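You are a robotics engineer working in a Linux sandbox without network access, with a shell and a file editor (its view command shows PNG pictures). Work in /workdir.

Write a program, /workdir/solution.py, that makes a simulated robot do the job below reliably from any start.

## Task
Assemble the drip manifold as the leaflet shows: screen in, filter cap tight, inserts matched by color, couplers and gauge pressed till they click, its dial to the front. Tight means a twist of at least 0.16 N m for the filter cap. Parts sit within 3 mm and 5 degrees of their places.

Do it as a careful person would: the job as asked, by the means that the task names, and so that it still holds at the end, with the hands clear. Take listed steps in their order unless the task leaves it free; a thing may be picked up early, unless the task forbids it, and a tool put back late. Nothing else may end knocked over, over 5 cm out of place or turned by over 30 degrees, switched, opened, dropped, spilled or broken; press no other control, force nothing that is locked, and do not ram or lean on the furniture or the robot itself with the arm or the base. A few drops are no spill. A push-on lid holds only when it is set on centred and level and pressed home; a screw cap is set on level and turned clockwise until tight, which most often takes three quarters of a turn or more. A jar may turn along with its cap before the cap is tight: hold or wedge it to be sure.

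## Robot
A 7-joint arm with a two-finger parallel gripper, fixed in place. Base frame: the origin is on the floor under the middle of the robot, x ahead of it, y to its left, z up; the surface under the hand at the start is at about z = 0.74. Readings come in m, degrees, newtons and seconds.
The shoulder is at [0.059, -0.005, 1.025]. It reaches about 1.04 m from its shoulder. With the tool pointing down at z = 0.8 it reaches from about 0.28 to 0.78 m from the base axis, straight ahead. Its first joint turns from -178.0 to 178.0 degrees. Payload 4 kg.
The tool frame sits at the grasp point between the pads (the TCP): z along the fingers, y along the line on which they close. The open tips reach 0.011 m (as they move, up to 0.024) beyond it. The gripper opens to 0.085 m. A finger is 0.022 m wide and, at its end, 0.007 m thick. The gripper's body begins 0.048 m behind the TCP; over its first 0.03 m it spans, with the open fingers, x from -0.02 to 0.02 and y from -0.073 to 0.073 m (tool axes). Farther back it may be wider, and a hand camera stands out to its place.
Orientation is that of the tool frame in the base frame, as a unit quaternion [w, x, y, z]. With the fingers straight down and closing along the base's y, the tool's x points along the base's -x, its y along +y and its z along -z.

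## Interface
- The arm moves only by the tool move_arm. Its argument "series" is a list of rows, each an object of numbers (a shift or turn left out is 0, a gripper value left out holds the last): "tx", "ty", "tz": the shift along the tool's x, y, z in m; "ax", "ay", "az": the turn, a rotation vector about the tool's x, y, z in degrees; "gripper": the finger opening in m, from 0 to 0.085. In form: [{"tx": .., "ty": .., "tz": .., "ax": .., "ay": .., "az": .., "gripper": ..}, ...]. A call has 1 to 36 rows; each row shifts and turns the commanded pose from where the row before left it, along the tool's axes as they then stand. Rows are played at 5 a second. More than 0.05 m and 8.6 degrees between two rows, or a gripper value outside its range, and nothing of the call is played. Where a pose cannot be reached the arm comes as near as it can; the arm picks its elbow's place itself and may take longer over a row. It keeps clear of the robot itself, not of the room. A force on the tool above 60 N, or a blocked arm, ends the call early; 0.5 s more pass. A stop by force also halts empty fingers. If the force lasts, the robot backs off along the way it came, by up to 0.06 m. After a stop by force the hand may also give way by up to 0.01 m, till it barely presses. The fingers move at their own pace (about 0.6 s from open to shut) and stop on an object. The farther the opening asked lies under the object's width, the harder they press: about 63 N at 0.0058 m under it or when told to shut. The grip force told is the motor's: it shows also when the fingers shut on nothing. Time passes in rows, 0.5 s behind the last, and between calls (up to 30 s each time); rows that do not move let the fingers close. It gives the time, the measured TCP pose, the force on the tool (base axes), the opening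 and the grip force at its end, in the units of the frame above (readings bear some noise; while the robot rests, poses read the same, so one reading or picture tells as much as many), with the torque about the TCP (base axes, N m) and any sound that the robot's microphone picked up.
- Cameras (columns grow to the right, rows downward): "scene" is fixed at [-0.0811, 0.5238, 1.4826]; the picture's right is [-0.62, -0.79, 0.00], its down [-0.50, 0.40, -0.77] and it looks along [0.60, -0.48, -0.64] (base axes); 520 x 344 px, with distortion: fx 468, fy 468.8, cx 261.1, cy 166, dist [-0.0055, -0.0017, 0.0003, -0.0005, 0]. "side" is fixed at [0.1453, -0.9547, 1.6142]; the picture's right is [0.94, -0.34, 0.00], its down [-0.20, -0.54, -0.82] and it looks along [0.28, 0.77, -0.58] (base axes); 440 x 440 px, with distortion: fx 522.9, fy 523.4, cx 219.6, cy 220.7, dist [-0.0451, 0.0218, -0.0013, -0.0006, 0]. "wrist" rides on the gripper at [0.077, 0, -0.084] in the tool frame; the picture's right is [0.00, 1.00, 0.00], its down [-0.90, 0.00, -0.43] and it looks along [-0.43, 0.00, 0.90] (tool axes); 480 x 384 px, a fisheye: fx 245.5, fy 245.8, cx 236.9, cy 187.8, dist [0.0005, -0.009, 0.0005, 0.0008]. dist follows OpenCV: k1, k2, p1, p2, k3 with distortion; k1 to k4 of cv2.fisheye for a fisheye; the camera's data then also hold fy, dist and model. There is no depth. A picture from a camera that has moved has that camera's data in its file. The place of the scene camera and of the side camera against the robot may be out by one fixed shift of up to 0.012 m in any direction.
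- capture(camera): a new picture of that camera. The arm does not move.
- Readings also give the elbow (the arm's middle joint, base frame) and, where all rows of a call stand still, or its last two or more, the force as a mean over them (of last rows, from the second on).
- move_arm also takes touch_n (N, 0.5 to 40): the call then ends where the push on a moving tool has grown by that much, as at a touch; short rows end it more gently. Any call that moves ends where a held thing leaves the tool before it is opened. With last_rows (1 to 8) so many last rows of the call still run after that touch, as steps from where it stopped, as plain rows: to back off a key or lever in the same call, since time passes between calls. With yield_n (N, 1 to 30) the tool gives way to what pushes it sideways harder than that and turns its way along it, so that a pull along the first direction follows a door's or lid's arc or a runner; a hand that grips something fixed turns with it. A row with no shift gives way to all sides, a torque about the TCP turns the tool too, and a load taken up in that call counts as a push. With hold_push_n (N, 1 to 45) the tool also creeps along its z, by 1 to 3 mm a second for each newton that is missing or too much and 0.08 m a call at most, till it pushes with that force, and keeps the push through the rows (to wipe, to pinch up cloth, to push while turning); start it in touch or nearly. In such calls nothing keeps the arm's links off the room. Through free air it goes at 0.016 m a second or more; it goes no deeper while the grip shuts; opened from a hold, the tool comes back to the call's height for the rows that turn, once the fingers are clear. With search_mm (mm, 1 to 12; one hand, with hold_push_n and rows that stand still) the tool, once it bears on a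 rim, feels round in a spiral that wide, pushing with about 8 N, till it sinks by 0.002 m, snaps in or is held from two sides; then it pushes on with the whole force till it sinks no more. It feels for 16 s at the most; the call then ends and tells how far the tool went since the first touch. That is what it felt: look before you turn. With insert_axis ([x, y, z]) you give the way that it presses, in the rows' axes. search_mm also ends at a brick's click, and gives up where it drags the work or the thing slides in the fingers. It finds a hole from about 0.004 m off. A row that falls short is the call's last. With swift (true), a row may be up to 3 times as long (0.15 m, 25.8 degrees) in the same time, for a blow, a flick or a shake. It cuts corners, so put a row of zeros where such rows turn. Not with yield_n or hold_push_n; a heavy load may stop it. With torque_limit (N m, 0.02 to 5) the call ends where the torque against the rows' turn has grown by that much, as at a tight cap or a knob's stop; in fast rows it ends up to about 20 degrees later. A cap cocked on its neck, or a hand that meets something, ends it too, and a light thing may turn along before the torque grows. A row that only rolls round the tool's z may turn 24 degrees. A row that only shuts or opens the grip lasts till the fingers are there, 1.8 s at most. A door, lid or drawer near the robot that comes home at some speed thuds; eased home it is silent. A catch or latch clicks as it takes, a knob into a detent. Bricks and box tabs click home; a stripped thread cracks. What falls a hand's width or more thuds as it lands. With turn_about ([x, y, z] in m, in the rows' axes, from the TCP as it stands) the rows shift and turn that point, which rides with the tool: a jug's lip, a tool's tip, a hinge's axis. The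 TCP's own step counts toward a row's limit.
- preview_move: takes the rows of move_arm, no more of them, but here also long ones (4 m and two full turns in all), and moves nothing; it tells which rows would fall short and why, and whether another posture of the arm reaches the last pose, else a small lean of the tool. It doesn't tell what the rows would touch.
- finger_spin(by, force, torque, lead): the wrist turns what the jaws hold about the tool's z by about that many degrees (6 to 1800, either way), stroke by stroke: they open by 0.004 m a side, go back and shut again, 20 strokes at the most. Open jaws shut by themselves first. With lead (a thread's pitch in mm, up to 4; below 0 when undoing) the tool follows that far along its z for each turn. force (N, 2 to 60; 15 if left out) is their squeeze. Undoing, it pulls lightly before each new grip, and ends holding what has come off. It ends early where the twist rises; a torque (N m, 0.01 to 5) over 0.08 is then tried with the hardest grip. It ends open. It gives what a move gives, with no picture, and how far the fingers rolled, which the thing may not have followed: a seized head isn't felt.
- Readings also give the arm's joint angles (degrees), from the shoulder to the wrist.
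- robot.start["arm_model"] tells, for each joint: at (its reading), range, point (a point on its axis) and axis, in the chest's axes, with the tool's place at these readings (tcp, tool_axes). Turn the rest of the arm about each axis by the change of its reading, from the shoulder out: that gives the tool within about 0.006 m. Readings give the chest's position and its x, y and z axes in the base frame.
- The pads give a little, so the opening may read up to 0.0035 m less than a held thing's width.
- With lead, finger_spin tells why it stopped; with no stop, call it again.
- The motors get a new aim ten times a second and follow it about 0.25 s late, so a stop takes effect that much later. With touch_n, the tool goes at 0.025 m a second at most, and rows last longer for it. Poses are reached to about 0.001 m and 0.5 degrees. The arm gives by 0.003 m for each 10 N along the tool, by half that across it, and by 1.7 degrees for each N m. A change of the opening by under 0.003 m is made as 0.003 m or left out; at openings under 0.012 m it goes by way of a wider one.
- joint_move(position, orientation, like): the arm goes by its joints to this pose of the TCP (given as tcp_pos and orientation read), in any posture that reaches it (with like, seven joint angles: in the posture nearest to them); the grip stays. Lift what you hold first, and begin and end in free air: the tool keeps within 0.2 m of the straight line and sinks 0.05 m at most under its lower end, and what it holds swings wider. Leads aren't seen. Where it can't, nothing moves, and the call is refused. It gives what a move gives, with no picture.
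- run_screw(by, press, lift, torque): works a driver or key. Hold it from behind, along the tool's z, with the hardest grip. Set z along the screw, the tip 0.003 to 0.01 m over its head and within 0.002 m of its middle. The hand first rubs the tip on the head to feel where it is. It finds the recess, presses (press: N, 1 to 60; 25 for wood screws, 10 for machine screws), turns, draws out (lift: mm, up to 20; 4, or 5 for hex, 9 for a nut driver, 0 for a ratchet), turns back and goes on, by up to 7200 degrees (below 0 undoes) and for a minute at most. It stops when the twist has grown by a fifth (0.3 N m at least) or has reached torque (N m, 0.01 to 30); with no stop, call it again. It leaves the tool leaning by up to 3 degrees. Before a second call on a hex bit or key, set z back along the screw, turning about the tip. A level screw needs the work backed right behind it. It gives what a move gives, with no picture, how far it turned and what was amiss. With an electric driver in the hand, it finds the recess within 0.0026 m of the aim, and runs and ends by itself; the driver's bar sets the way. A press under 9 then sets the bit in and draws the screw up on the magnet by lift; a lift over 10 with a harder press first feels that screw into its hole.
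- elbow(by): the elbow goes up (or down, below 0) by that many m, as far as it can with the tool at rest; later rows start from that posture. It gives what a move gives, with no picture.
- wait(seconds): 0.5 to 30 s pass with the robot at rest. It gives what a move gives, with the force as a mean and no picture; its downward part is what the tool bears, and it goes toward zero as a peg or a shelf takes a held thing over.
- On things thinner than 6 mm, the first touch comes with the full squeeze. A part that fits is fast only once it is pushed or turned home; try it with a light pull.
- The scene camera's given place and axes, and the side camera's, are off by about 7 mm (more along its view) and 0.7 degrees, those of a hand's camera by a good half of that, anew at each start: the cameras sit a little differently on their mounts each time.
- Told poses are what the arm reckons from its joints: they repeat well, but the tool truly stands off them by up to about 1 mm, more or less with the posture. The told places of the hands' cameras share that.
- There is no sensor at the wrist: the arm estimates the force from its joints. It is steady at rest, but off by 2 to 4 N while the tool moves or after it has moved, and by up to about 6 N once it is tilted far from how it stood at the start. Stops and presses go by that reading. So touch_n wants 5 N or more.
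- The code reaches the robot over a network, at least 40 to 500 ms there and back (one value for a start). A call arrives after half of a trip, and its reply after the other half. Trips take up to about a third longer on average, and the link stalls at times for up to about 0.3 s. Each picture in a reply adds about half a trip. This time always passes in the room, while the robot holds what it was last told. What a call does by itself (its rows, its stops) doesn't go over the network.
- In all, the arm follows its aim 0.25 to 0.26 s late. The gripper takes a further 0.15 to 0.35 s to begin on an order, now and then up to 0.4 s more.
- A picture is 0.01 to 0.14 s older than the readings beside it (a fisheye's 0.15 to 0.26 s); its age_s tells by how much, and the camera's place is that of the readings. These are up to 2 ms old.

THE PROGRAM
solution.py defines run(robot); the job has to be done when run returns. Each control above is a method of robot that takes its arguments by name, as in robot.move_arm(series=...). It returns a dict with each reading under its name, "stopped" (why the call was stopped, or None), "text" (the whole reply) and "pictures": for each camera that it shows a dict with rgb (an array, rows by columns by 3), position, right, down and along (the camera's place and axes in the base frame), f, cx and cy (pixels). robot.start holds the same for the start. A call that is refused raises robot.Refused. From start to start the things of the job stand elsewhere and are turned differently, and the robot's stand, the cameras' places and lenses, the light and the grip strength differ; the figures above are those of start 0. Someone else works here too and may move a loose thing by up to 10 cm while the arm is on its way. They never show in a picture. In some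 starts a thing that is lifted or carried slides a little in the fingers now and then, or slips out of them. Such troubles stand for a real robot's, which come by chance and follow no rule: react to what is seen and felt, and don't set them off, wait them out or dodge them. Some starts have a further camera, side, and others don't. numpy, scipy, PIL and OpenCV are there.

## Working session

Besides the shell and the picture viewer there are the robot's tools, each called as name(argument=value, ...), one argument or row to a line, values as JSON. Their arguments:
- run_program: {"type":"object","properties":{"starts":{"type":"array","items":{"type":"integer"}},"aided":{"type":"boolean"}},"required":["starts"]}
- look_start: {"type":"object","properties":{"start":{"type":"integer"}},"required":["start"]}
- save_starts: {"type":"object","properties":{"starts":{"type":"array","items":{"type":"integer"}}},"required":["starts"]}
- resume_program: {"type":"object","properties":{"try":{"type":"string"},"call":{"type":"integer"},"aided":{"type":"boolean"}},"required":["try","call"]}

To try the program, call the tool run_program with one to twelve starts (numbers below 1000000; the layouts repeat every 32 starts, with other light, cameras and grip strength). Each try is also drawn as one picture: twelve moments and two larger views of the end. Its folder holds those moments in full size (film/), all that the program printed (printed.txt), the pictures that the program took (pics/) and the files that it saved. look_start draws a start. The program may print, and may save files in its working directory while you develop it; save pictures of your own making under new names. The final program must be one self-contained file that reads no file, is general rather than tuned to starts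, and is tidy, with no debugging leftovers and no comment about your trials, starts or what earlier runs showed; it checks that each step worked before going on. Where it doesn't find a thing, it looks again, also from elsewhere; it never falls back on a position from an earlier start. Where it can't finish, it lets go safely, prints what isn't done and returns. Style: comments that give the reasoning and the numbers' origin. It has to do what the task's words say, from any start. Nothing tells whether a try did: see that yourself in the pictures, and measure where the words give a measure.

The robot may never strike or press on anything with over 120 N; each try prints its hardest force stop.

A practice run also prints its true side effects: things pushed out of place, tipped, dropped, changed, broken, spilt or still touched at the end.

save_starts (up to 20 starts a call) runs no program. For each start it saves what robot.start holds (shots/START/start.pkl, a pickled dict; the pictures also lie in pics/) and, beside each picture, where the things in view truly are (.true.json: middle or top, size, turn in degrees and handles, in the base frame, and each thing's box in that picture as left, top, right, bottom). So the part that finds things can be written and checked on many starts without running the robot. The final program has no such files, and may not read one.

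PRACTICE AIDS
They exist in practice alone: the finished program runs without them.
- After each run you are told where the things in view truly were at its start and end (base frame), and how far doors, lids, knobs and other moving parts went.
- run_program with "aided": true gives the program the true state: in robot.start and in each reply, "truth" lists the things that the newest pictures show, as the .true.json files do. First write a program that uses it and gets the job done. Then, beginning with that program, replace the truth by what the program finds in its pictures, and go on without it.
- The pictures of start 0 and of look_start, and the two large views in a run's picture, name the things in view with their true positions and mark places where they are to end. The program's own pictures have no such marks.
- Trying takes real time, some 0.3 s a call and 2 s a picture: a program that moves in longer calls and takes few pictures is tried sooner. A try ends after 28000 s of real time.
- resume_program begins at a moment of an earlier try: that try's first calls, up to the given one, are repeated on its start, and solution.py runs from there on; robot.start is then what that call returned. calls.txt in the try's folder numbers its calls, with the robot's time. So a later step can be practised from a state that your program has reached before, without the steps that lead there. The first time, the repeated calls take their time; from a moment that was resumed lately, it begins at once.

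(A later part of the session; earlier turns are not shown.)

View /workdir/view/m_scene0.png

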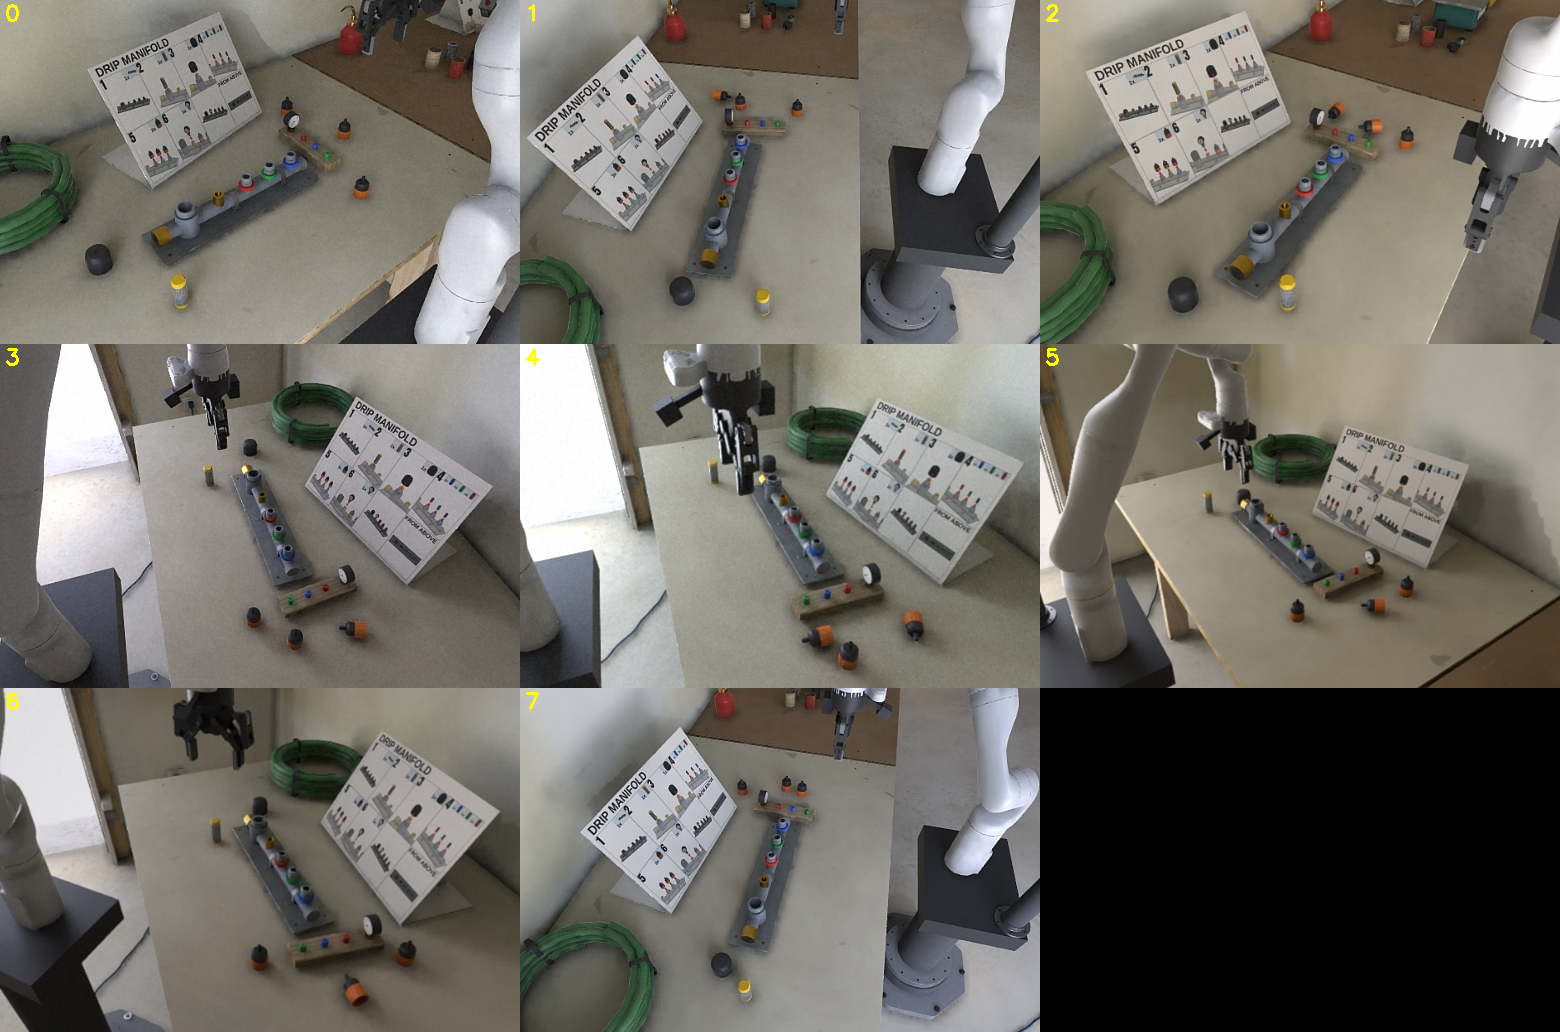

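View /workdir/view/m_scene1.png

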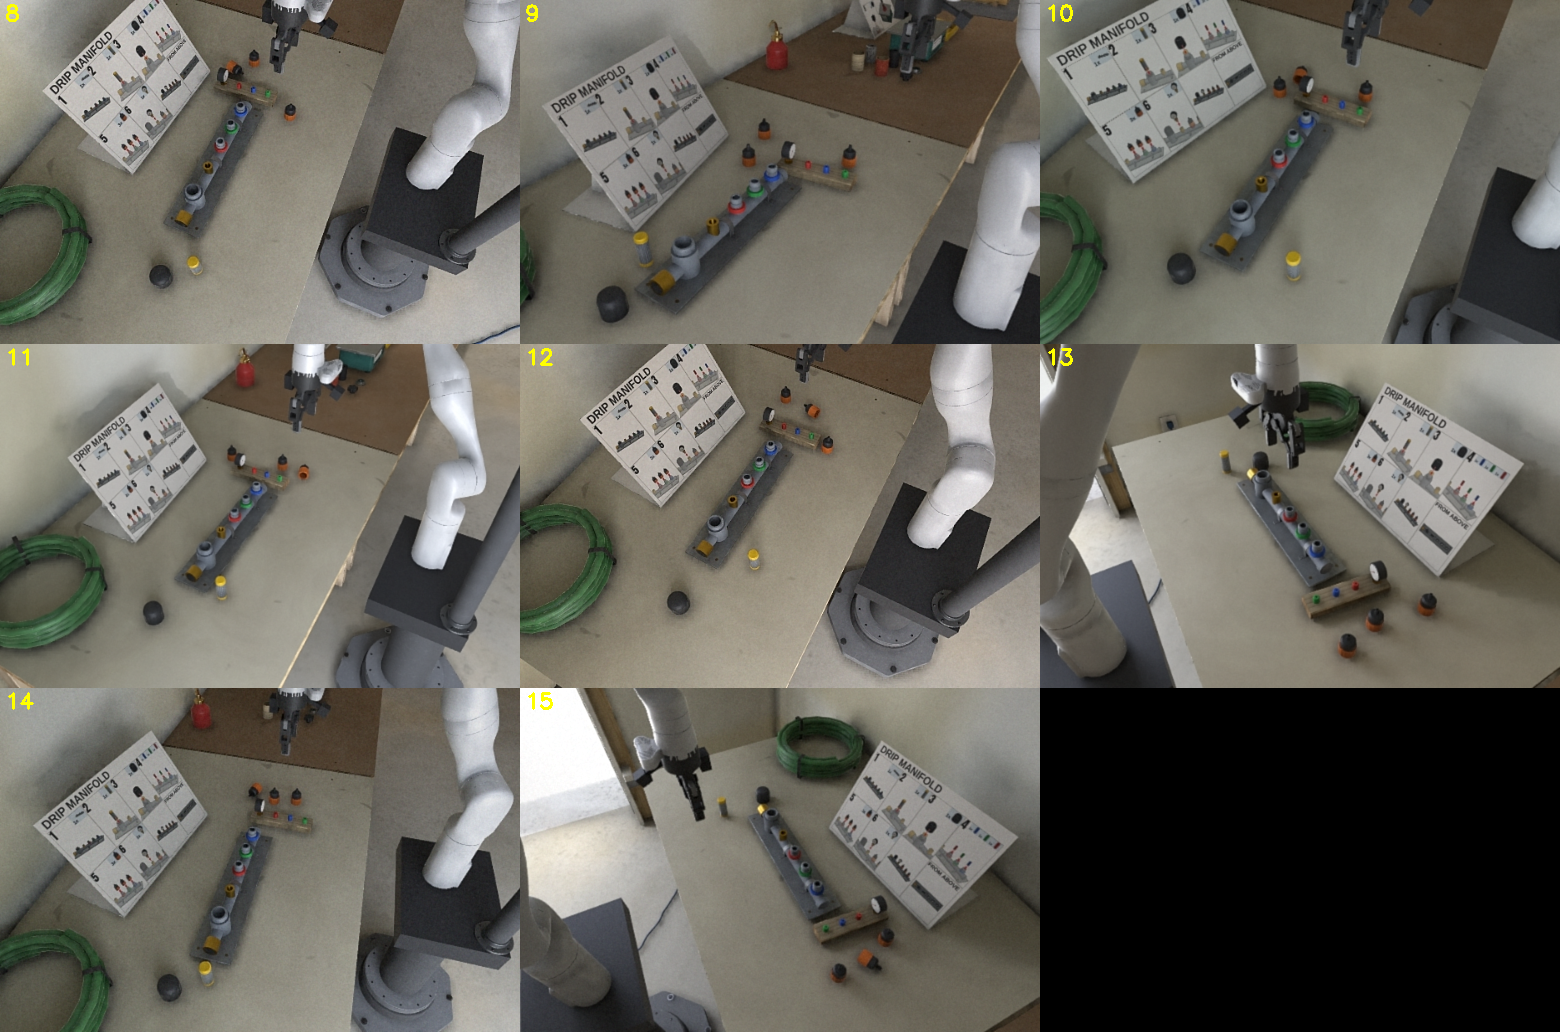

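```bash
cd /workdir; cat > tools_truth.py <<'E'
import json,glob
def truth(s):
    out={}
    for f in glob.glob(f'shots/{s}/pics/*.true.json'):
        for t in json.load(open(f))['things']:
            out[(t['name'],tuple(t['centre']))]=t
    return list(out.values())
E
python3 -c "
from tools_truth import *
for s in range(20):
    print('--',s)
    L=[]
    for t in sorted(truth(s),key=lambda t:t['name']):
        if 'insert' in t['name'] or 'gauge' in t['name']: continue
        L.append('%s %s y%d t%s'%(t['name'][-7:],t['centre'],t['yaw'],t['tilt'])+(' %s'%t['size'] if t['tilt'] else '')+str({k:v for k,v in t.items() if k not in ('name','centre','size','yaw','tilt','foot_top_z','box')} or ''))
    print(' | '.join(L))
"
```

```text
-- 0
ter cap [0.574, 0.398, 0.762] y-109 t0 |  screen [0.4, 0.317, 0.775] y-75 t0 | coupler [0.395, -0.164, 0.768] y-59 t0 | coupler [0.583, -0.303, 0.768] y-82 t0 | coupler [0.762, -0.253, 0.768] y-58 t0 |  holder [0.597, -0.183, 0.751] y-93 t0
-- 1
ter cap [0.629, 0.399, 0.762] y-174 t0 |  screen [0.458, 0.407, 0.775] y-82 t0 | coupler [0.457, -0.236, 0.768] y-85 t0 | coupler [0.64, -0.239, 0.768] y-89 t0 | coupler [0.705, -0.273, 0.756] y-96 t90 [0.034, 0.032, 0.056] |  holder [0.577, -0.136, 0.751] y-83 t0
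-- 2
anifold [0.64, 0.24, 0.779] y-90 t0 | ter cap [0.699, 0.517, 0.762] y-87 t0 |  screen [0.541, 0.429, 0.775] y55 t0 | coupler [0.54, -0.109, 0.768] y-83 t0 | coupler [0.644, -0.117, 0.756] y127 t90 [0.034, 0.032, 0.056] | coupler [0.752, -0.128, 0.756] y177 t90 [0.034, 0.032, 0.056]
-- 3
anifold [0.59, 0.24, 0.779] y-90 t0 | ter cap [0.636, 0.556, 0.762] y-120 t0 |  screen [0.469, 0.443, 0.775] y-102 t0 | coupler [0.464, -0.037, 0.768] y-77 t0 | coupler [0.536, -0.113, 0.768] y-60 t0 | coupler [0.665, -0.131, 0.756] y-115 t90 [0.034, 0.032, 0.056] |  holder [0.629, -0.024, 0.751] y-86 t0
-- 4
ter cap [0.688, 0.444, 0.762] y-68 t0 |  screen [0.508, 0.425, 0.775] y-66 t0 | coupler [0.555, -0.209, 0.756] y-96 t90 [0.034, 0.032, 0.056] | coupler [0.592, -0.266, 0.768] y-97 t0 | coupler [0.741, -0.254, 0.756] y-29 t90 [0.034, 0.032, 0.056] |  holder [0.641, -0.129, 0.751] y-91 t0
-- 5
anifold [0.59, 0.14, 0.779] y-90 t0 | ter cap [0.616, 0.402, 0.762] y-80 t0 |  screen [0.491, 0.408, 0.775] y-4 t0 | coupler [0.463, -0.158, 0.768] y-77 t0 | coupler [0.628, -0.238, 0.756] y-128 t90 [0.034, 0.032, 0.056] | coupler [0.742, -0.237, 0.768] y-111 t0 |  holder [0.65, -0.123, 0.751] y-92 t0
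-- 6
anifold [0.41, -0.424, 0.779] y-135 t0 | ter cap [0.647, -0.272, 0.762] y-135 t0 |  screen [0.458, -0.226, 0.775] y-106 t0 | coupler [0.133, -0.501, 0.768] y-145 t0 | coupler [0.144, -0.684, 0.756] y133 t90 [0.034, 0.032, 0.056] | coupler [0.259, -0.762, 0.768] y-138 t0 |  holder [0.228, -0.629, 0.751] y-142 t0
-- 7
anifold [0.59, 0.19, 0.779] y-90 t0 | ter cap [0.633, 0.459, 0.762] y-99 t0 |  screen [0.561, 0.508, 0.775] y16 t0 | coupler [0.57, -0.179, 0.768] y-83 t0 | coupler [0.626, -0.191, 0.768] y-80 t0 | coupler [0.769, -0.139, 0.768] y-62 t0 |  holder [0.605, -0.072, 0.751] y-92 t0
-- 8
anifold [0.59, 0.19, 0.779] y-90 t0 | ter cap [0.574, 0.518, 0.762] y-73 t0 |  screen [0.51, 0.468, 0.775] y-114 t0 | coupler [0.466, -0.044, 0.768] y-66 t0 | coupler [0.648, -0.201, 0.768] y-59 t0 | coupler [0.683, -0.14, 0.756] y-107 t90 [0.034, 0.032, 0.056] |  holder [0.622, -0.072, 0.751] y-87 t0
-- 9
ter cap [0.588, 0.348, 0.762] y-102 t0 |  screen [0.625, 0.238, 0.775] y-82 t0 | coupler [0.446, -0.275, 0.768] y-107 t0 | coupler [0.658, -0.143, 0.768] y-114 t0 | coupler [0.699, -0.271, 0.768] y-109 t0 |  holder [0.49, -0.184, 0.751] y-82 t0
-- 10
anifold [0.59, 0.14, 0.779] y-90 t0 | ter cap [0.643, 0.4, 0.762] y-85 t0 |  screen [0.453, 0.309, 0.775] y-94 t0 | coupler [0.515, -0.212, 0.768] y-98 t0 | coupler [0.718, -0.127, 0.768] y-85 t0 | coupler [0.698, -0.208, 0.756] y16 t90 [0.034, 0.032, 0.056] |  holder [0.573, -0.132, 0.751] y-90 t0
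-- 11
anifold [0.59, 0.19, 0.779] y-90 t0 | ter cap [0.617, 0.517, 0.762] y-11 t0 |  screen [0.5, 0.384, 0.775] y-80 t0 | coupler [0.517, -0.166, 0.756] y19 t90 [0.034, 0.032, 0.056] | coupler [0.595, -0.163, 0.768] y-103 t0 | coupler [0.771, -0.127, 0.768] y-117 t0 |  holder [0.635, -0.075, 0.751] y-88 t0
-- 12
anifold [0.54, 0.14, 0.779] y-90 t0 | ter cap [0.521, 0.468, 0.762] y-66 t0 |  screen [0.414, 0.293, 0.775] y-118 t0 | coupler [0.41, -0.138, 0.768] y-88 t0 | coupler [0.522, -0.252, 0.756] y73 t90 [0.034, 0.032, 0.056] | coupler [0.621, -0.267, 0.768] y-106 t0 | leaflet [0.814, 0.054, 0.873] y-93 t0 |  holder [0.538, -0.137, 0.751] y-87 t0
-- 13
anifold [0.54, 0.14, 0.779] y-90 t0 | ter cap [0.591, 0.397, 0.762] y-112 t0 |  screen [0.491, 0.425, 0.775] y33 t0 | coupler [0.482, -0.231, 0.768] y-120 t0 | coupler [0.562, -0.212, 0.768] y-84 t0 | coupler [0.68, -0.237, 0.768] y-78 t0 | leaflet [0.851, 0.023, 0.873] y-88 t0 |  holder [0.551, -0.126, 0.751] y-98 t0
-- 14
anifold [0.59, 0.19, 0.779] y-90 t0 | ter cap [0.649, 0.487, 0.762] y87 t0 |  screen [0.578, 0.444, 0.775] y-42 t0 | coupler [0.577, -0.193, 0.768] y-82 t0 | coupler [0.506, -0.208, 0.768] y-67 t0 | coupler [0.652, -0.207, 0.756] y165 t90 [0.034, 0.032, 0.056] |  holder [0.53, -0.097, 0.751] y-91 t0
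-- 15
anifold [0.64, 0.14, 0.779] y-90 t0 | ter cap [0.671, 0.412, 0.762] y-86 t0 |  screen [0.525, 0.397, 0.775] y-18 t0 | coupler [0.587, -0.224, 0.768] y-61 t0 | coupler [0.67, -0.233, 0.756] y24 t90 [0.034, 0.032, 0.056] | coupler [0.738, -0.198, 0.768] y-65 t0
-- 16
anifold [0.54, 0.14, 0.779] y-90 t0 | ter cap [0.59, 0.414, 0.762] y180 t0 |  screen [0.419, 0.361, 0.775] y-66 t0 | coupler [0.395, -0.187, 0.768] y-56 t0 | coupler [0.498, -0.267, 0.768] y-57 t0 | coupler [0.669, -0.21, 0.768] y-62 t0 | leaflet [0.834, -0.015, 0.873] y-93 t0 |  holder [0.566, -0.118, 0.751] y-87 t0
-- 17
anifold [0.54, 0.24, 0.779] y-90 t0 | ter cap [0.568, 0.543, 0.762] y-97 t0 |  screen [0.416, 0.375, 0.775] y112 t0 | coupler [0.38, -0.078, 0.768] y-73 t0 | coupler [0.543, -0.153, 0.768] y-100 t0 | coupler [0.637, -0.16, 0.768] y-112 t0 | leaflet [0.866, 0.177, 0.873] y-91 t0 |  holder [0.647, -0.027, 0.751] y-81 t0
-- 18
ter cap [0.557, 0.474, 0.762] y25 t0 |  screen [0.623, 0.269, 0.775] y-129 t0 | coupler [0.438, -0.178, 0.768] y-111 t0 | coupler [0.513, -0.269, 0.768] y-89 t0 | coupler [0.638, -0.264, 0.768] y-92 t0 |  holder [0.579, -0.142, 0.751] y-86 t0
-- 19
anifold [0.64, 0.09, 0.779] y-90 t0 | ter cap [0.647, 0.417, 0.762] y-72 t0 |  screen [0.541, 0.261, 0.775] y-98 t0 | coupler [0.488, -0.235, 0.756] y35 t90 [0.034, 0.032, 0.056] | coupler [0.628, -0.314, 0.768] y-56 t0 | coupler [0.701, -0.3, 0.768] y-121 t0
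```

View /workdir/view/m_wrist0.png

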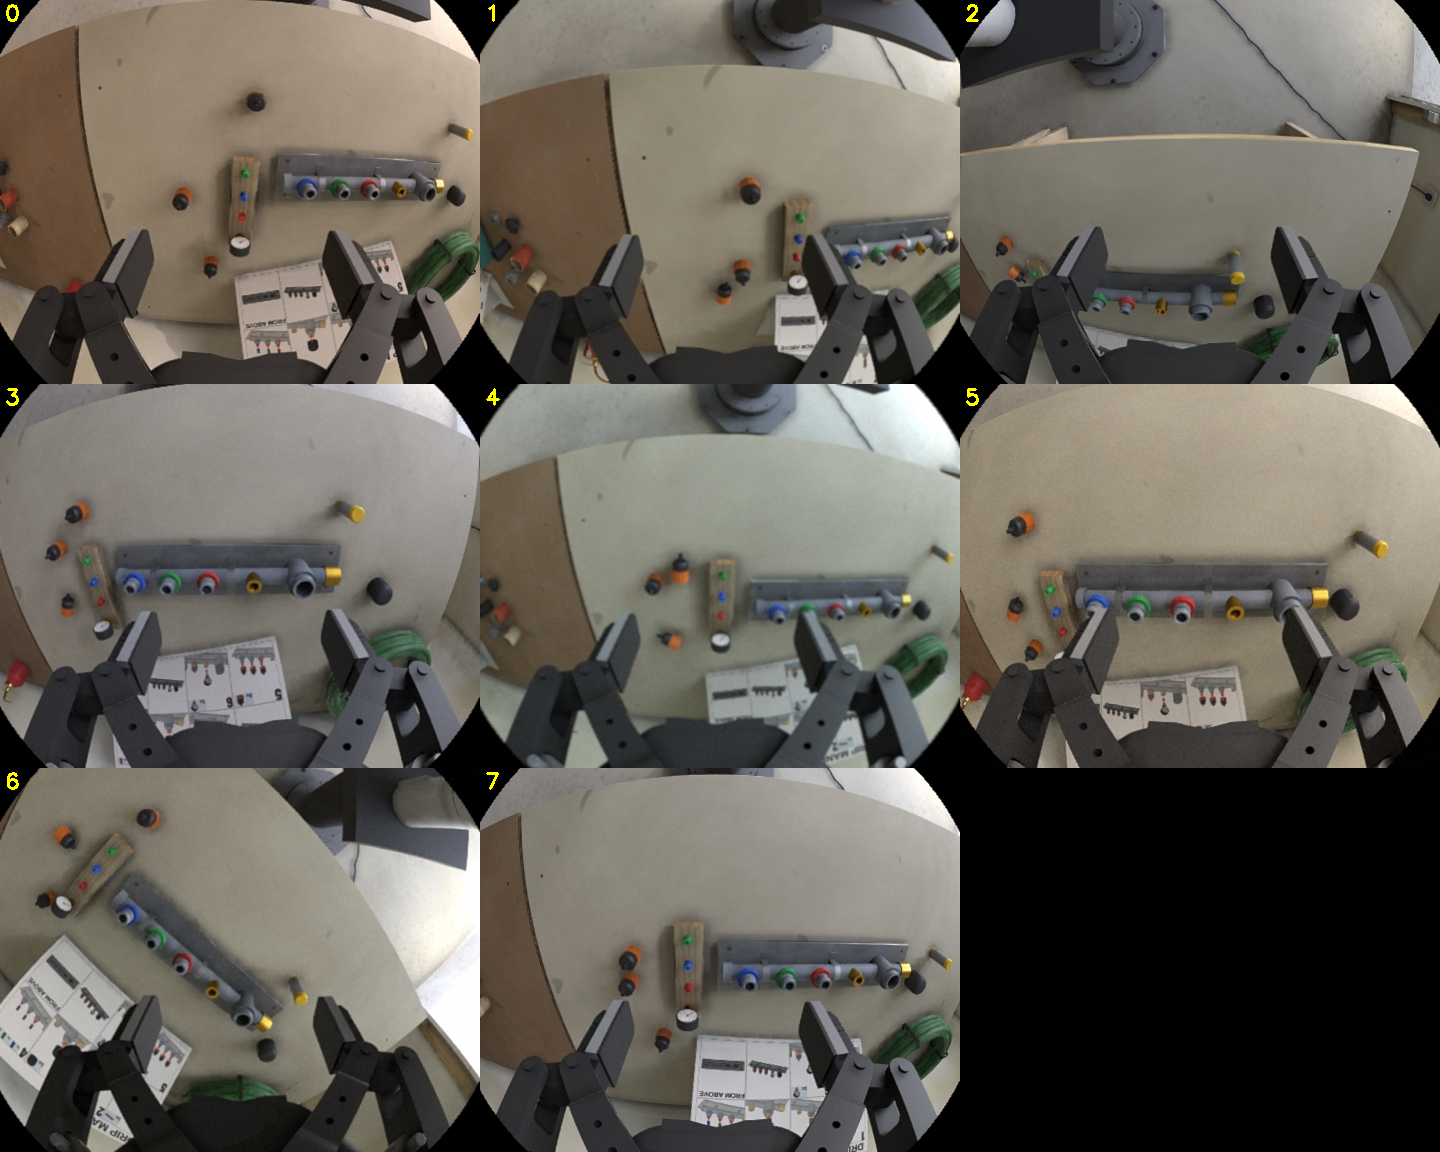

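```bash
cd /workdir; grep -h -o '{"name": "[a-z ]*manifold[^}]*}' shots/*/pics/*.true.json | head -3; grep -h -o '{"name": "leaflet[^}]*}' shots/*/pics/*.true.json | head -2
cat > solution.py <<'E'
import numpy as np, pickle, math
from scipy.spatial.transform import Rotation as Rot

def qR(q): return Rot.from_quat([q[1],q[2],q[3],q[0]]).as_matrix()
def down(yaw=0,pitch=0):
    R0=np.array([[-1,0,0],[0,1,0],[0,0,-1.]])
    return Rot.from_euler('z',yaw,degrees=True).as_matrix()@R0@Rot.from_euler('y',pitch,degrees=True).as_matrix()
class A:
    def __init__(s,robot):
        s.r=robot; s.last=robot.start; s.log=[]
    def pose(s): return np.array(s.last['tcp_pos']),qR(s.last['orientation'])
    def go(s,p,R,grip=None,**kw):
        p0,R0=s.pose(); p=np.array(p,float)
        rv=Rot.from_matrix(R0.T@R).as_rotvec()
        n=max(1,math.ceil(np.linalg.norm(p-p0)/0.045),math.ceil(np.degrees(np.linalg.norm(rv))/8))
        rows=[];Rc=R0
        for i in range(n):
            t=Rc.T@(p-p0)/n; a=np.degrees(rv/n)
            row=dict(tx=t[0],ty=t[1],tz=t[2],ax=a[0],ay=a[1],az=a[2])
            if grip is not None: row['gripper']=grip
            rows.append({k:float(v) for k,v in row.items()}); Rc=Rc@Rot.from_rotvec(rv/n).as_matrix()
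        s.last=s.r.move_arm(series=rows,**kw)
        p1,R1=s.pose()
        print('go',np.round(p,4),'err',np.round((p1-p)*1000,1),np.round(np.degrees(Rot.from_matrix(R.T@R1).as_rotvec()),2),s.last['stopped'],list(s.last['pictures']),s.last['clock'],s.last['joint angles'])
    def cap(s,tag,cam='wrist'):
        r=s.r.capture(camera=cam)
        s.log.append((tag,r)); return r
def run(robot):
    a=A(robot)
    print([m for m in dir(robot) if not m.startswith('_')])
    a.go([0.55,0.0,1.0],down(0))
    print(a.last['text']); print(a.last.keys())
    r=a.cap('over'); print(r['text']); print(r.keys()); print(r.get('truth'))
    a.go([0.62,0.05,1.0],down(0,-30)); a.cap('leaf')
    a.go([0.68,0.0,0.95],down(0,-35)); a.cap('leaf')
    a.go([0.68,0.12,0.95],down(0,-35)); a.cap('leaf')
    a.go([0.55,0.1,0.95],down(0))
    for y in (0.24,0.16,0.08,0.0,-0.05):
        a.go([0.56,y,0.875],down(0)); a.cap('man')
    a.go([0.55,-0.18,0.87],down(0)); a.cap('hold')
    a.go([0.64,-0.185,0.86],down(0)); a.cap('hold')
    a.go([0.395,-0.164,0.87],down(0))
    a.go([0.395,-0.164,0.82],down(0)); a.cap('coup')
    a.go([0.395,-0.164,0.9],down(0))
    a.go([0.40,0.317,0.9],down(0))
    a.go([0.40,0.317,0.835],down(0)); a.cap('screen')
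    a.go([0.40,0.317,0.9],down(0))
    a.go([0.574,0.398,0.9],down(0))
    a.go([0.574,0.398,0.82],down(0)); a.cap('cap')
    a.go([0.574,0.398,0.95],down(0))
    pickle.dump(a.log,open('log.pkl','wb'))
E
```

```text
{"name": "drip manifold", "centre": [0.59, 0.14, 0.779], "size": [0.42, 0.1, 0.078], "yaw": -90.0, "tilt": 0, "foot_top_z": [0.74, 0.818], "box": [159, 110, 293, 272]}
{"name": "drip manifold", "centre": [0.59, 0.14, 0.779], "size": [0.42, 0.1, 0.078], "yaw": -90.0, "tilt": 0, "foot_top_z": [0.74, 0.818], "box": [220, 160, 273, 308]}
{"name": "drip manifold", "centre": [0.59, 0.14, 0.779], "size": [0.42, 0.1, 0.078], "yaw": -90.0, "tilt": 0, "foot_top_z": [0.74, 0.818], "box": [186, 165, 394, 217]}
{"name": "leaflet", "centre": [0.814, 0.054, 0.873], "size": [0.42, 0.193, 0.265], "yaw": -93.0, "tilt": 0, "foot_top_z": [0.74, 1.005], "box": [59, -15, 225, 164]}
{"name": "leaflet", "centre": [0.814, 0.054, 0.873], "size": [0.42, 0.193, 0.265], "yaw": -93.0, "tilt": 0, "foot_top_z": [0.74, 1.005], "box": [252, 59, 424, 248]}
```

run_program(
  starts=[0],
  aided=true,
)

```text
start 0: the program ran to its end; ended at 43 s after 35 calls; force stops 0; side effects: none; picture: runs/004_start0/film.png
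truly, at the start (base frame, m): filter screen middle [0.4, 0.317, 0.775], turned -75.0 degrees; red flow insert middle [0.617, -0.184, 0.761], turned -93.0 degrees; green flow insert middle [0.525, -0.179, 0.761], turned -93.0 degrees; blue flow insert middle [0.571, -0.182, 0.761], turned -93.0 degrees; filter cap middle [0.574, 0.398, 0.762], turned -109.0 degrees; pressure gauge middle [0.669, -0.187, 0.781], turned -93.0 degrees; hose coupler middle [0.395, -0.164, 0.768], turned -59.0 degrees; hose coupler middle [0.583, -0.303, 0.768], turned -82.0 degrees; hose coupler middle [0.762, -0.253, 0.768], turned -58.0 degrees; parts holder middle [0.597, -0.183, 0.751], turned -93.0 degrees
truly, at the end (base frame, m): filter screen middle [0.4, 0.317, 0.775], turned -75.0 degrees; red flow insert middle [0.617, -0.184, 0.761], turned -93.0 degrees; green flow insert middle [0.525, -0.179, 0.761], turned -93.0 degrees; blue flow insert middle [0.571, -0.182, 0.761], turned -93.0 degrees; filter cap middle [0.574, 0.398, 0.762], turned -109.0 degrees; pressure gauge middle [0.669, -0.187, 0.781], turned -93.0 degrees; hose coupler middle [0.395, -0.164, 0.768], turned -59.0 degrees; hose coupler middle [0.583, -0.303, 0.768], turned -82.0 degrees; hose coupler middle [0.762, -0.253, 0.768], turned -58.0 degrees; drip manifold middle [0.54, 0.09, 0.779], turned -90.0 degrees; coiled hose middle [0.865, 0.5, 0.782], turned -60.0 degrees
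.0, 'tilt': 0, 'foot_top_z': [0.74, 1.005]}]
go [0.62 0.05 1.  ] err [-0.3 -0.7  0.3] [-0.22  0.23  0.06] None [] 4.1 [30.1, 20.0, 31.5, 101.4, -17.0, 32.3, -170.9]
go [0.68 0.   0.95] err [0.2 0.3 0.1] [-0.07  0.09  0.14] None [] 6.0 [14.4, 28.3, 21.0, 101.0, -32.7, 19.8, -151.1]
go [0.68 0.12 0.95] err [ 0.7 -1.4 -0.1] [ 0.03 -0.28  0.11] None [] 8.6 [42.9, 33.9, 42.9, 98.7, -40.4, 23.7, -159.6]
go [0.55 0.1  0.95] err [-0.3  1.6 -0.6] [ 0.34  0.   -0.11] None [] 11.6 [40.4, 36.3, 48.7, 84.9, -27.6, 71.4, -168.2]
go [0.56  0.24  0.875] err [ 0.3 -1.6  1.8] [-0.11 -0.23 -0.11] None [] 14.0 [53.5, 50.7, 55.8, 79.2, -42.4, 71.8, -174.7]
go [0.56  0.16  0.875] err [-0.5  2.1 -0.8] [-0.23  0.23 -0.11] None [] 16.4 [47.8, 47.9, 55.6, 85.7, -41.3, 68.7, -165.5]
go [0.56  0.08  0.875] err [-0.2 -0.2  0.2] [-0.11 -0.11  0.23] None [] 18.1 [40.5, 45.5, 55.6, 90.3, -40.2, 66.0, -156.1]
go [0.56  0.    0.875] err [-0.3  0.1  0.3] [-0.11 -0.11  0.23] None [] 19.8 [31.6, 44.6, 55.1, 91.6, -39.5, 65.0, -147.1]
go [ 0.56  -0.05   0.875] err [0.1 0.1 0.1] [ 0.46  0.34 -0.34] None [] 21.5 [25.8, 44.9, 54.7, 90.6, -38.7, 65.4, -141.9]
go [ 0.55 -0.18  0.87] err [-0.1  0.4  0.1] [0. 0. 0.] None [] 23.4 [9.4, 47.1, 53.8, 86.9, -40.0, 66.7, -128.2]
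go [ 0.64  -0.185  0.86 ] err [ 0.3 -0.5 -0.2] [-0.11  0.    0.11] None [] 25.3 [3.9, 56.8, 51.0, 65.2, -42.1, 75.7, -137.3]
go [ 0.395 -0.164  0.87 ] err [-0.2 -1.2 -0.4] [-0.11 -0.23  0.11] None [] 28.5 [14.8, 32.0, 59.0, 116.8, -35.9, 51.3, -115.9]
go [ 0.395 -0.164  0.82 ] err [0.4 0.2 0.3] [0.34 0.11 0.  ] None [] 29.9 [10.7, 37.3, 52.9, 119.7, -43.2, 44.4, -110.4]
go [ 0.395 -0.164  0.9  ] err [ 0.  -0.4 -0.1] [0.11 0.   0.  ] None [] 31.6 [18.1, 29.1, 62.5, 114.3, -31.4, 55.6, -119.9]
go [0.4   0.317 0.9  ] err [-1.3  2.3  2.3] [ 0.34  0.11 -0.11] None [] 34.6 [86.5, 52.8, 81.8, 96.7, -53.0, 79.5, -176.1]
go [0.4   0.317 0.835] err [ 1.3 -2.2 -0.4] [-0.34 -0.23  0.34] None [] 35.8 [84.3, 57.4, 76.3, 102.2, -59.8, 71.8, -171.3]
go [0.4   0.317 0.9  ] err [-0.2  1.3  0.3] [-0.23 -0.11 -0.11] None [] 38.2 [86.3, 52.6, 81.5, 97.3, -53.4, 78.8, -175.5]
go [0.574 0.398 0.9  ] err [-71.5 -30.9  -1.1] [ 0.    0.23 -0.69] None [] 40.6 [69.9, 81.5, 113.7, 71.9, -89.0, 115.3, -175.3]
go [0.574 0.398 0.82 ] err [-70.4 -29.1  76.1] [-0.11  0.23 -1.15] None [] 41.6 [69.8, 81.7, 113.4, 71.6, -89.2, 114.9, -175.2]
go [0.574 0.398 0.95 ] err [-70.6 -28.9 -53.7] [-0.11  0.23 -1.15] None [] 43.1 [70.3, 80.4, 111.1, 71.6, -87.2, 113.2, -175.1]
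```

```bash
cd /workdir; ls runs/004_start0 runs/004_start0/pics | head -60; head -c 2500 runs/004_start0/printed.txt; echo; head -20 runs/004_start0/calls.txt | cut -c1-200
cat > mont.py <<'E'
import cv2, numpy as np, sys
def mont(ims,cols,out,scale=1):
    ims=[cv2.imread(i) if isinstance(i,str) else i for i in ims]
    if scale!=1: ims=[cv2.resize(i,None,fx=scale,fy=scale,interpolation=cv2.INTER_CUBIC) for i in ims]
    h=max(i.shape[0] for i in ims); w=max(i.shape[1] for i in ims)
    ims=[cv2.copyMakeBorder(i,0,h-i.shape[0],0,w-i.shape[1],0) for i in ims]
    while len(ims)%cols: ims.append(np.zeros_like(ims[0]))
    cv2.imwrite(out,np.vstack([np.hstack(ims[i:i+cols]) for i in range(0,len(ims),cols)]))
if __name__=='__main__':
    mont(sys.argv[4:],int(sys.argv[1]),sys.argv[3],float(sys.argv[2]))
E
python3 - <<'E'
import glob,cv2
from mont import mont
f=sorted(glob.glob('runs/004_start0/pics/*wrist.png')); print(f)
mont([cv2.imread(x)[::-1,::-1].copy() for x in f[-13:-10]],2,'view/a.png',1.7)
E
```

```text
runs/004_start0:
calls.txt
film
film.png
log.pkl
pics
printed.txt
solution.py

runs/004_start0/pics:
000_scene.json
000_scene.png
000_side.json
000_side.png
000_wrist.json
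000_wrist.png
002_wrist.json
002_wrist.png
004_wrist.json
004_wrist.png
007_wrist.json
007_wrist.png
009_wrist.json
009_wrist.png
013_wrist.json
013_wrist.png
015_wrist.json
015_wrist.png
018_wrist.json
018_wrist.png
020_wrist.json
020_wrist.png
022_wrist.json
022_wrist.png
025_wrist.json
025_wrist.png
027_wrist.json
027_wrist.png
031_wrist.json
031_wrist.png
036_wrist.json
036_wrist.png
041_wrist.json
041_wrist.png
['Refused', 'start']
go [0.55 0.   1.  ] err [ 0. -0.  0.] [0.11 0.   0.  ] None [] 2.0 [14.2, 27.4, 22.7, 80.7, -10.5, 74.0, -170.8]
clock: 2.0
tcp_pos: [0.55, -0.0, 1.0]
orientation: [0.0, 0.0, 1.0, -0.001]
contact_force: [-0.1, -1.7, 0.6]
ft_torque: [0.19, -0.05, -0.1]
opening: 0.0853
gripper_force: 0.1
joint angles: [14.2, 27.4, 22.7, 80.7, -10.5, 74.0, -170.8]
elbow: [0.2508, 0.042, 1.397]
joints allow a turn about the tool's z of: [50.0, -360.0]
chest position: [-0.0002, -0.0001, 1.0249]
chest axes: [[1.0, 0.0001, 0.0], [-0.0001, 1.0, 0.0], [0.0, 0.0, 1.0]]
dict_keys(['stopped', 'text', 'clock', 'tcp_pos', 'orientation', 'contact_force', 'ft_torque', 'opening', 'gripper_force', 'joint angles', 'elbow', "joints allow a turn about the tool's z of", 'chest position', 'chest axes', 'truth', 'pictures'])
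taken
dict_keys(['stopped', 'text', 'taken', 'truth', 'pictures'])
[{'name': 'filter screen', 'centre': [0.4, 0.317, 0.775], 'size': [0.026, 0.026, 0.07], 'yaw': -75.0, 'tilt': 0, 'foot_top_z': [0.74, 0.81]}, {'name': 'red flow insert', 'centre': [0.617, -0.184, 0.761], 'size': [0.014, 0.014, 0.032], 'yaw': -93.0, 'tilt': 0, 'foot_top_z': [0.745, 0.777]}, {'name': 'green flow insert', 'centre': [0.525, -0.179, 0.761], 'size': [0.014, 0.014, 0.032], 'yaw': -93.0, 'tilt': 0, 'foot_top_z': [0.745, 0.777]}, {'name': 'blue flow insert', 'centre': [0.571, -0.182, 0.761], 'size': [0.014, 0.014, 0.032], 'yaw': -93.0, 'tilt': 0, 'foot_top_z': [0.745, 0.777]}, {'name': 'filter cap', 'centre': [0.574, 0.398, 0.762], 'size': [0.049, 0.047, 0.044], 'yaw': -109.0, 'tilt': 0, 'foot_top_z': [0.74, 0.784]}, {'name': 'pressure gauge', 'centre': [0.669, -0.187, 0.781], 'size': [0.042, 0.022, 0.071], 'yaw': -93.0, 'tilt': 0, 'foot_top_z': [0.746, 0.817]}, {'name': 'hose coupler', 'centre': [0.395, -0.164, 0.768], 'size': [0.034, 0.032, 0.056], 'yaw': -59.0, 'tilt': 0, 'foot_top_z': [0.74, 0.796]}, {'name': 'hose coupler', 'centre': [0.583, -0.303, 0.768], 'size': [0.034, 0.032, 0.056], 'yaw': -82.0, 'tilt': 0, 'foot_top_z': [0.74, 0.796]}, {'name': 'hose coupler', 'centre': [0.762, -0.253, 0.768], 'size': [0.034, 0.032, 0.056], 'yaw': -58.0, 'tilt': 0, 'foot_top_z': [0.74, 0.796]}, {'name': 'drip manifold', 'centre': [0.54, 0.09, 0.779], 'size': [0.42, 0.1, 0.078], 'yaw': -90.0, 'tilt': 0, 'foot_top_z': [0.74, 0.818]}, {'name': 'parts holder', 'centre': [0.597, -0.183, 0.751], 'size': [0.05, 0.19, 0.022], 'yaw': -93.0, 'tilt': 0, 'foot_top_z': [0.74, 0.762]}, {'name': 'leafl
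1 2.0 s move_arm
2 2.3 s capture
3 4.1 s move_arm
4 4.4 s capture
5 6.0 s move_arm
6 6.3 s capture
7 8.6 s move_arm
8 8.9 s capture
9 11.6 s move_arm
10 14.0 s move_arm
11 14.3 s capture
12 16.4 s move_arm
13 16.8 s capture
14 18.1 s move_arm
15 18.4 s capture
16 19.8 s move_arm
17 20.1 s capture
18 21.5 s move_arm
19 21.8 s capture
20 23.4 s move_arm
['runs/004_start0/pics/000_wrist.png', 'runs/004_start0/pics/002_wrist.png', 'runs/004_start0/pics/004_wrist.png', 'runs/004_start0/pics/007_wrist.png', 'runs/004_start0/pics/009_wrist.png', 'runs/004_start0/pics/013_wrist.png', 'runs/004_start0/pics/015_wrist.png', 'runs/004_start0/pics/018_wrist.png', 'runs/004_start0/pics/020_wrist.png', 'runs/004_start0/pics/022_wrist.png', 'runs/004_start0/pics/025_wrist.png', 'runs/004_start0/pics/027_wrist.png', 'runs/004_start0/pics/031_wrist.png', 'runs/004_start0/pics/036_wrist.png', 'runs/004_start0/pics/041_wrist.png']
```

View /workdir/view/a.png

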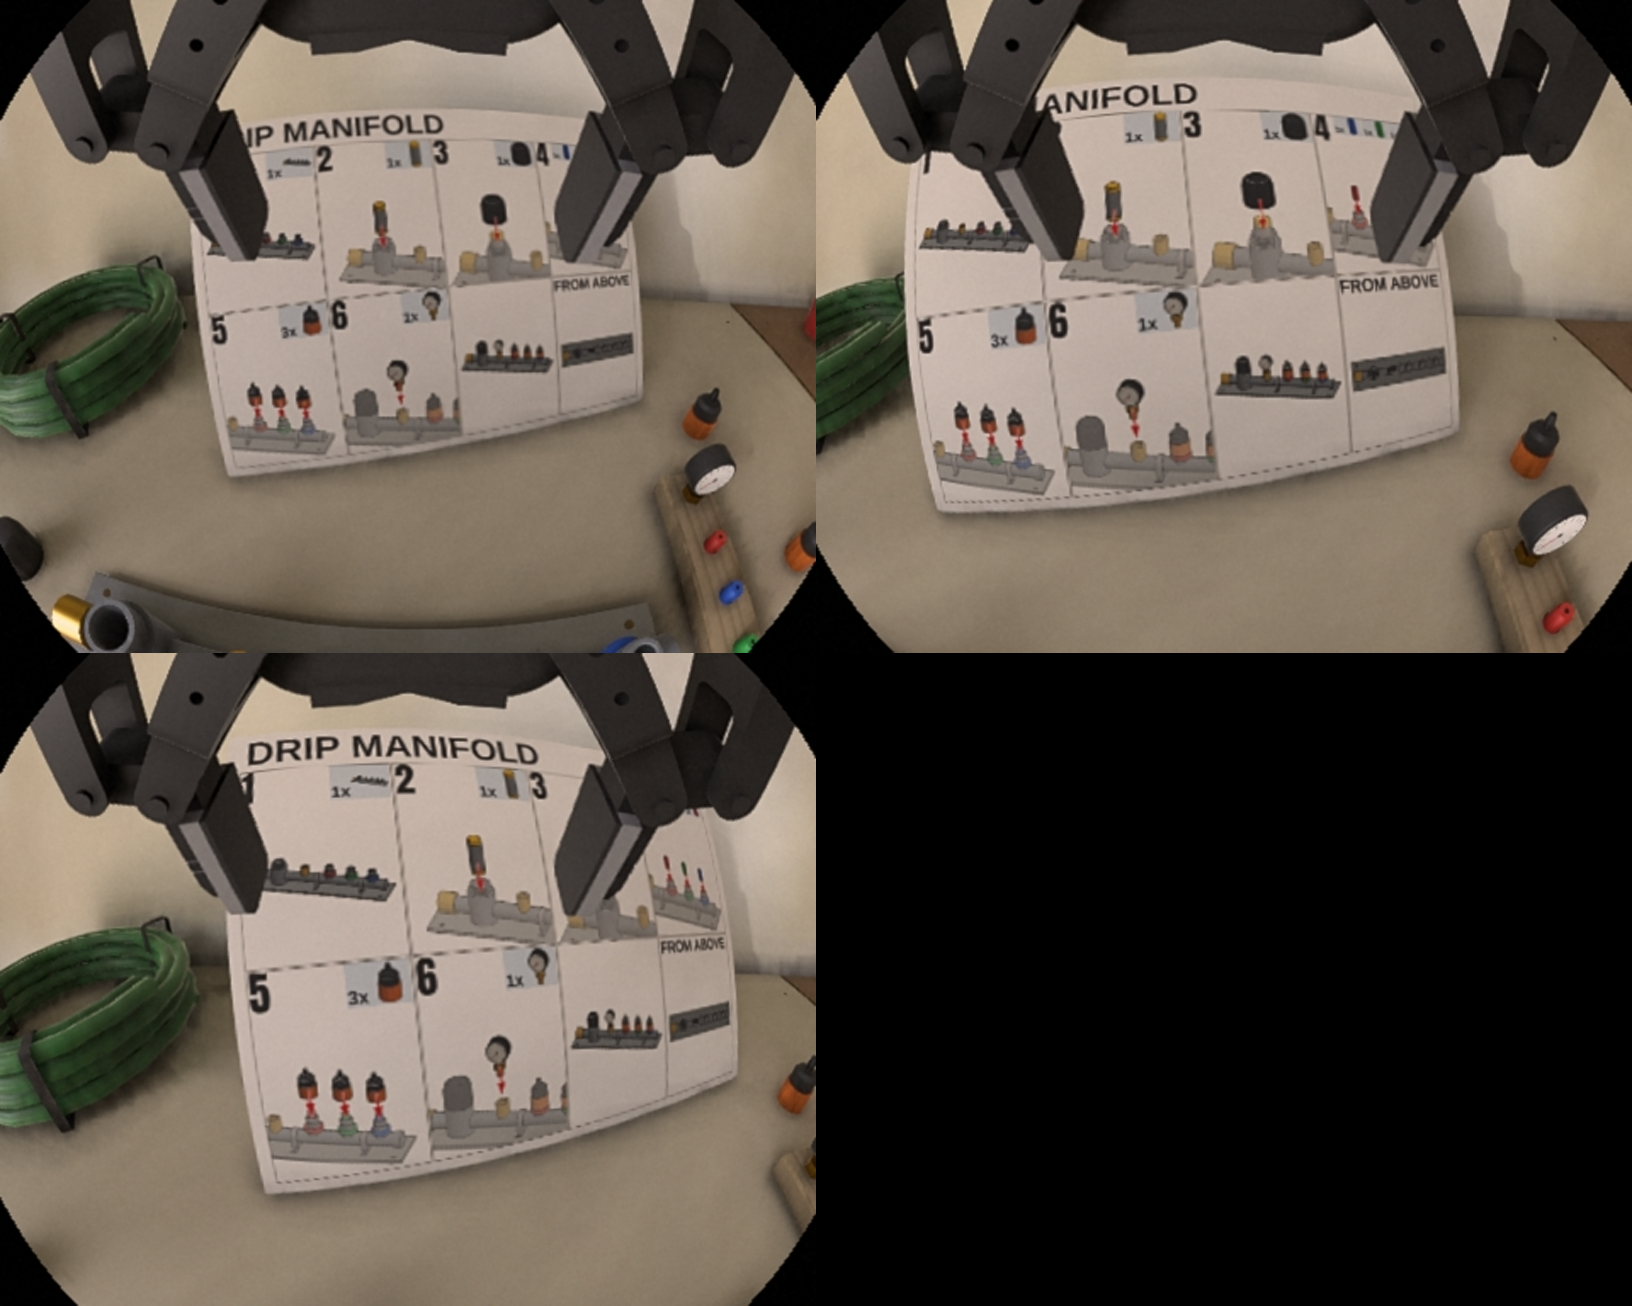

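```bash
cd /workdir; python3 - <<'E'
import glob,cv2
from mont import mont
f=sorted(glob.glob('runs/004_start0/pics/*wrist.png'))
mont([cv2.imread(x)[::-1,::-1].copy() for x in [f[5],f[6],f[7],f[9]]],2,'view/a.png',1.7)
mont([cv2.imread(x)[::-1,::-1].copy() for x in f[10:14]],2,'view/b.png',1.7)
E
```

```text
(no output)
```

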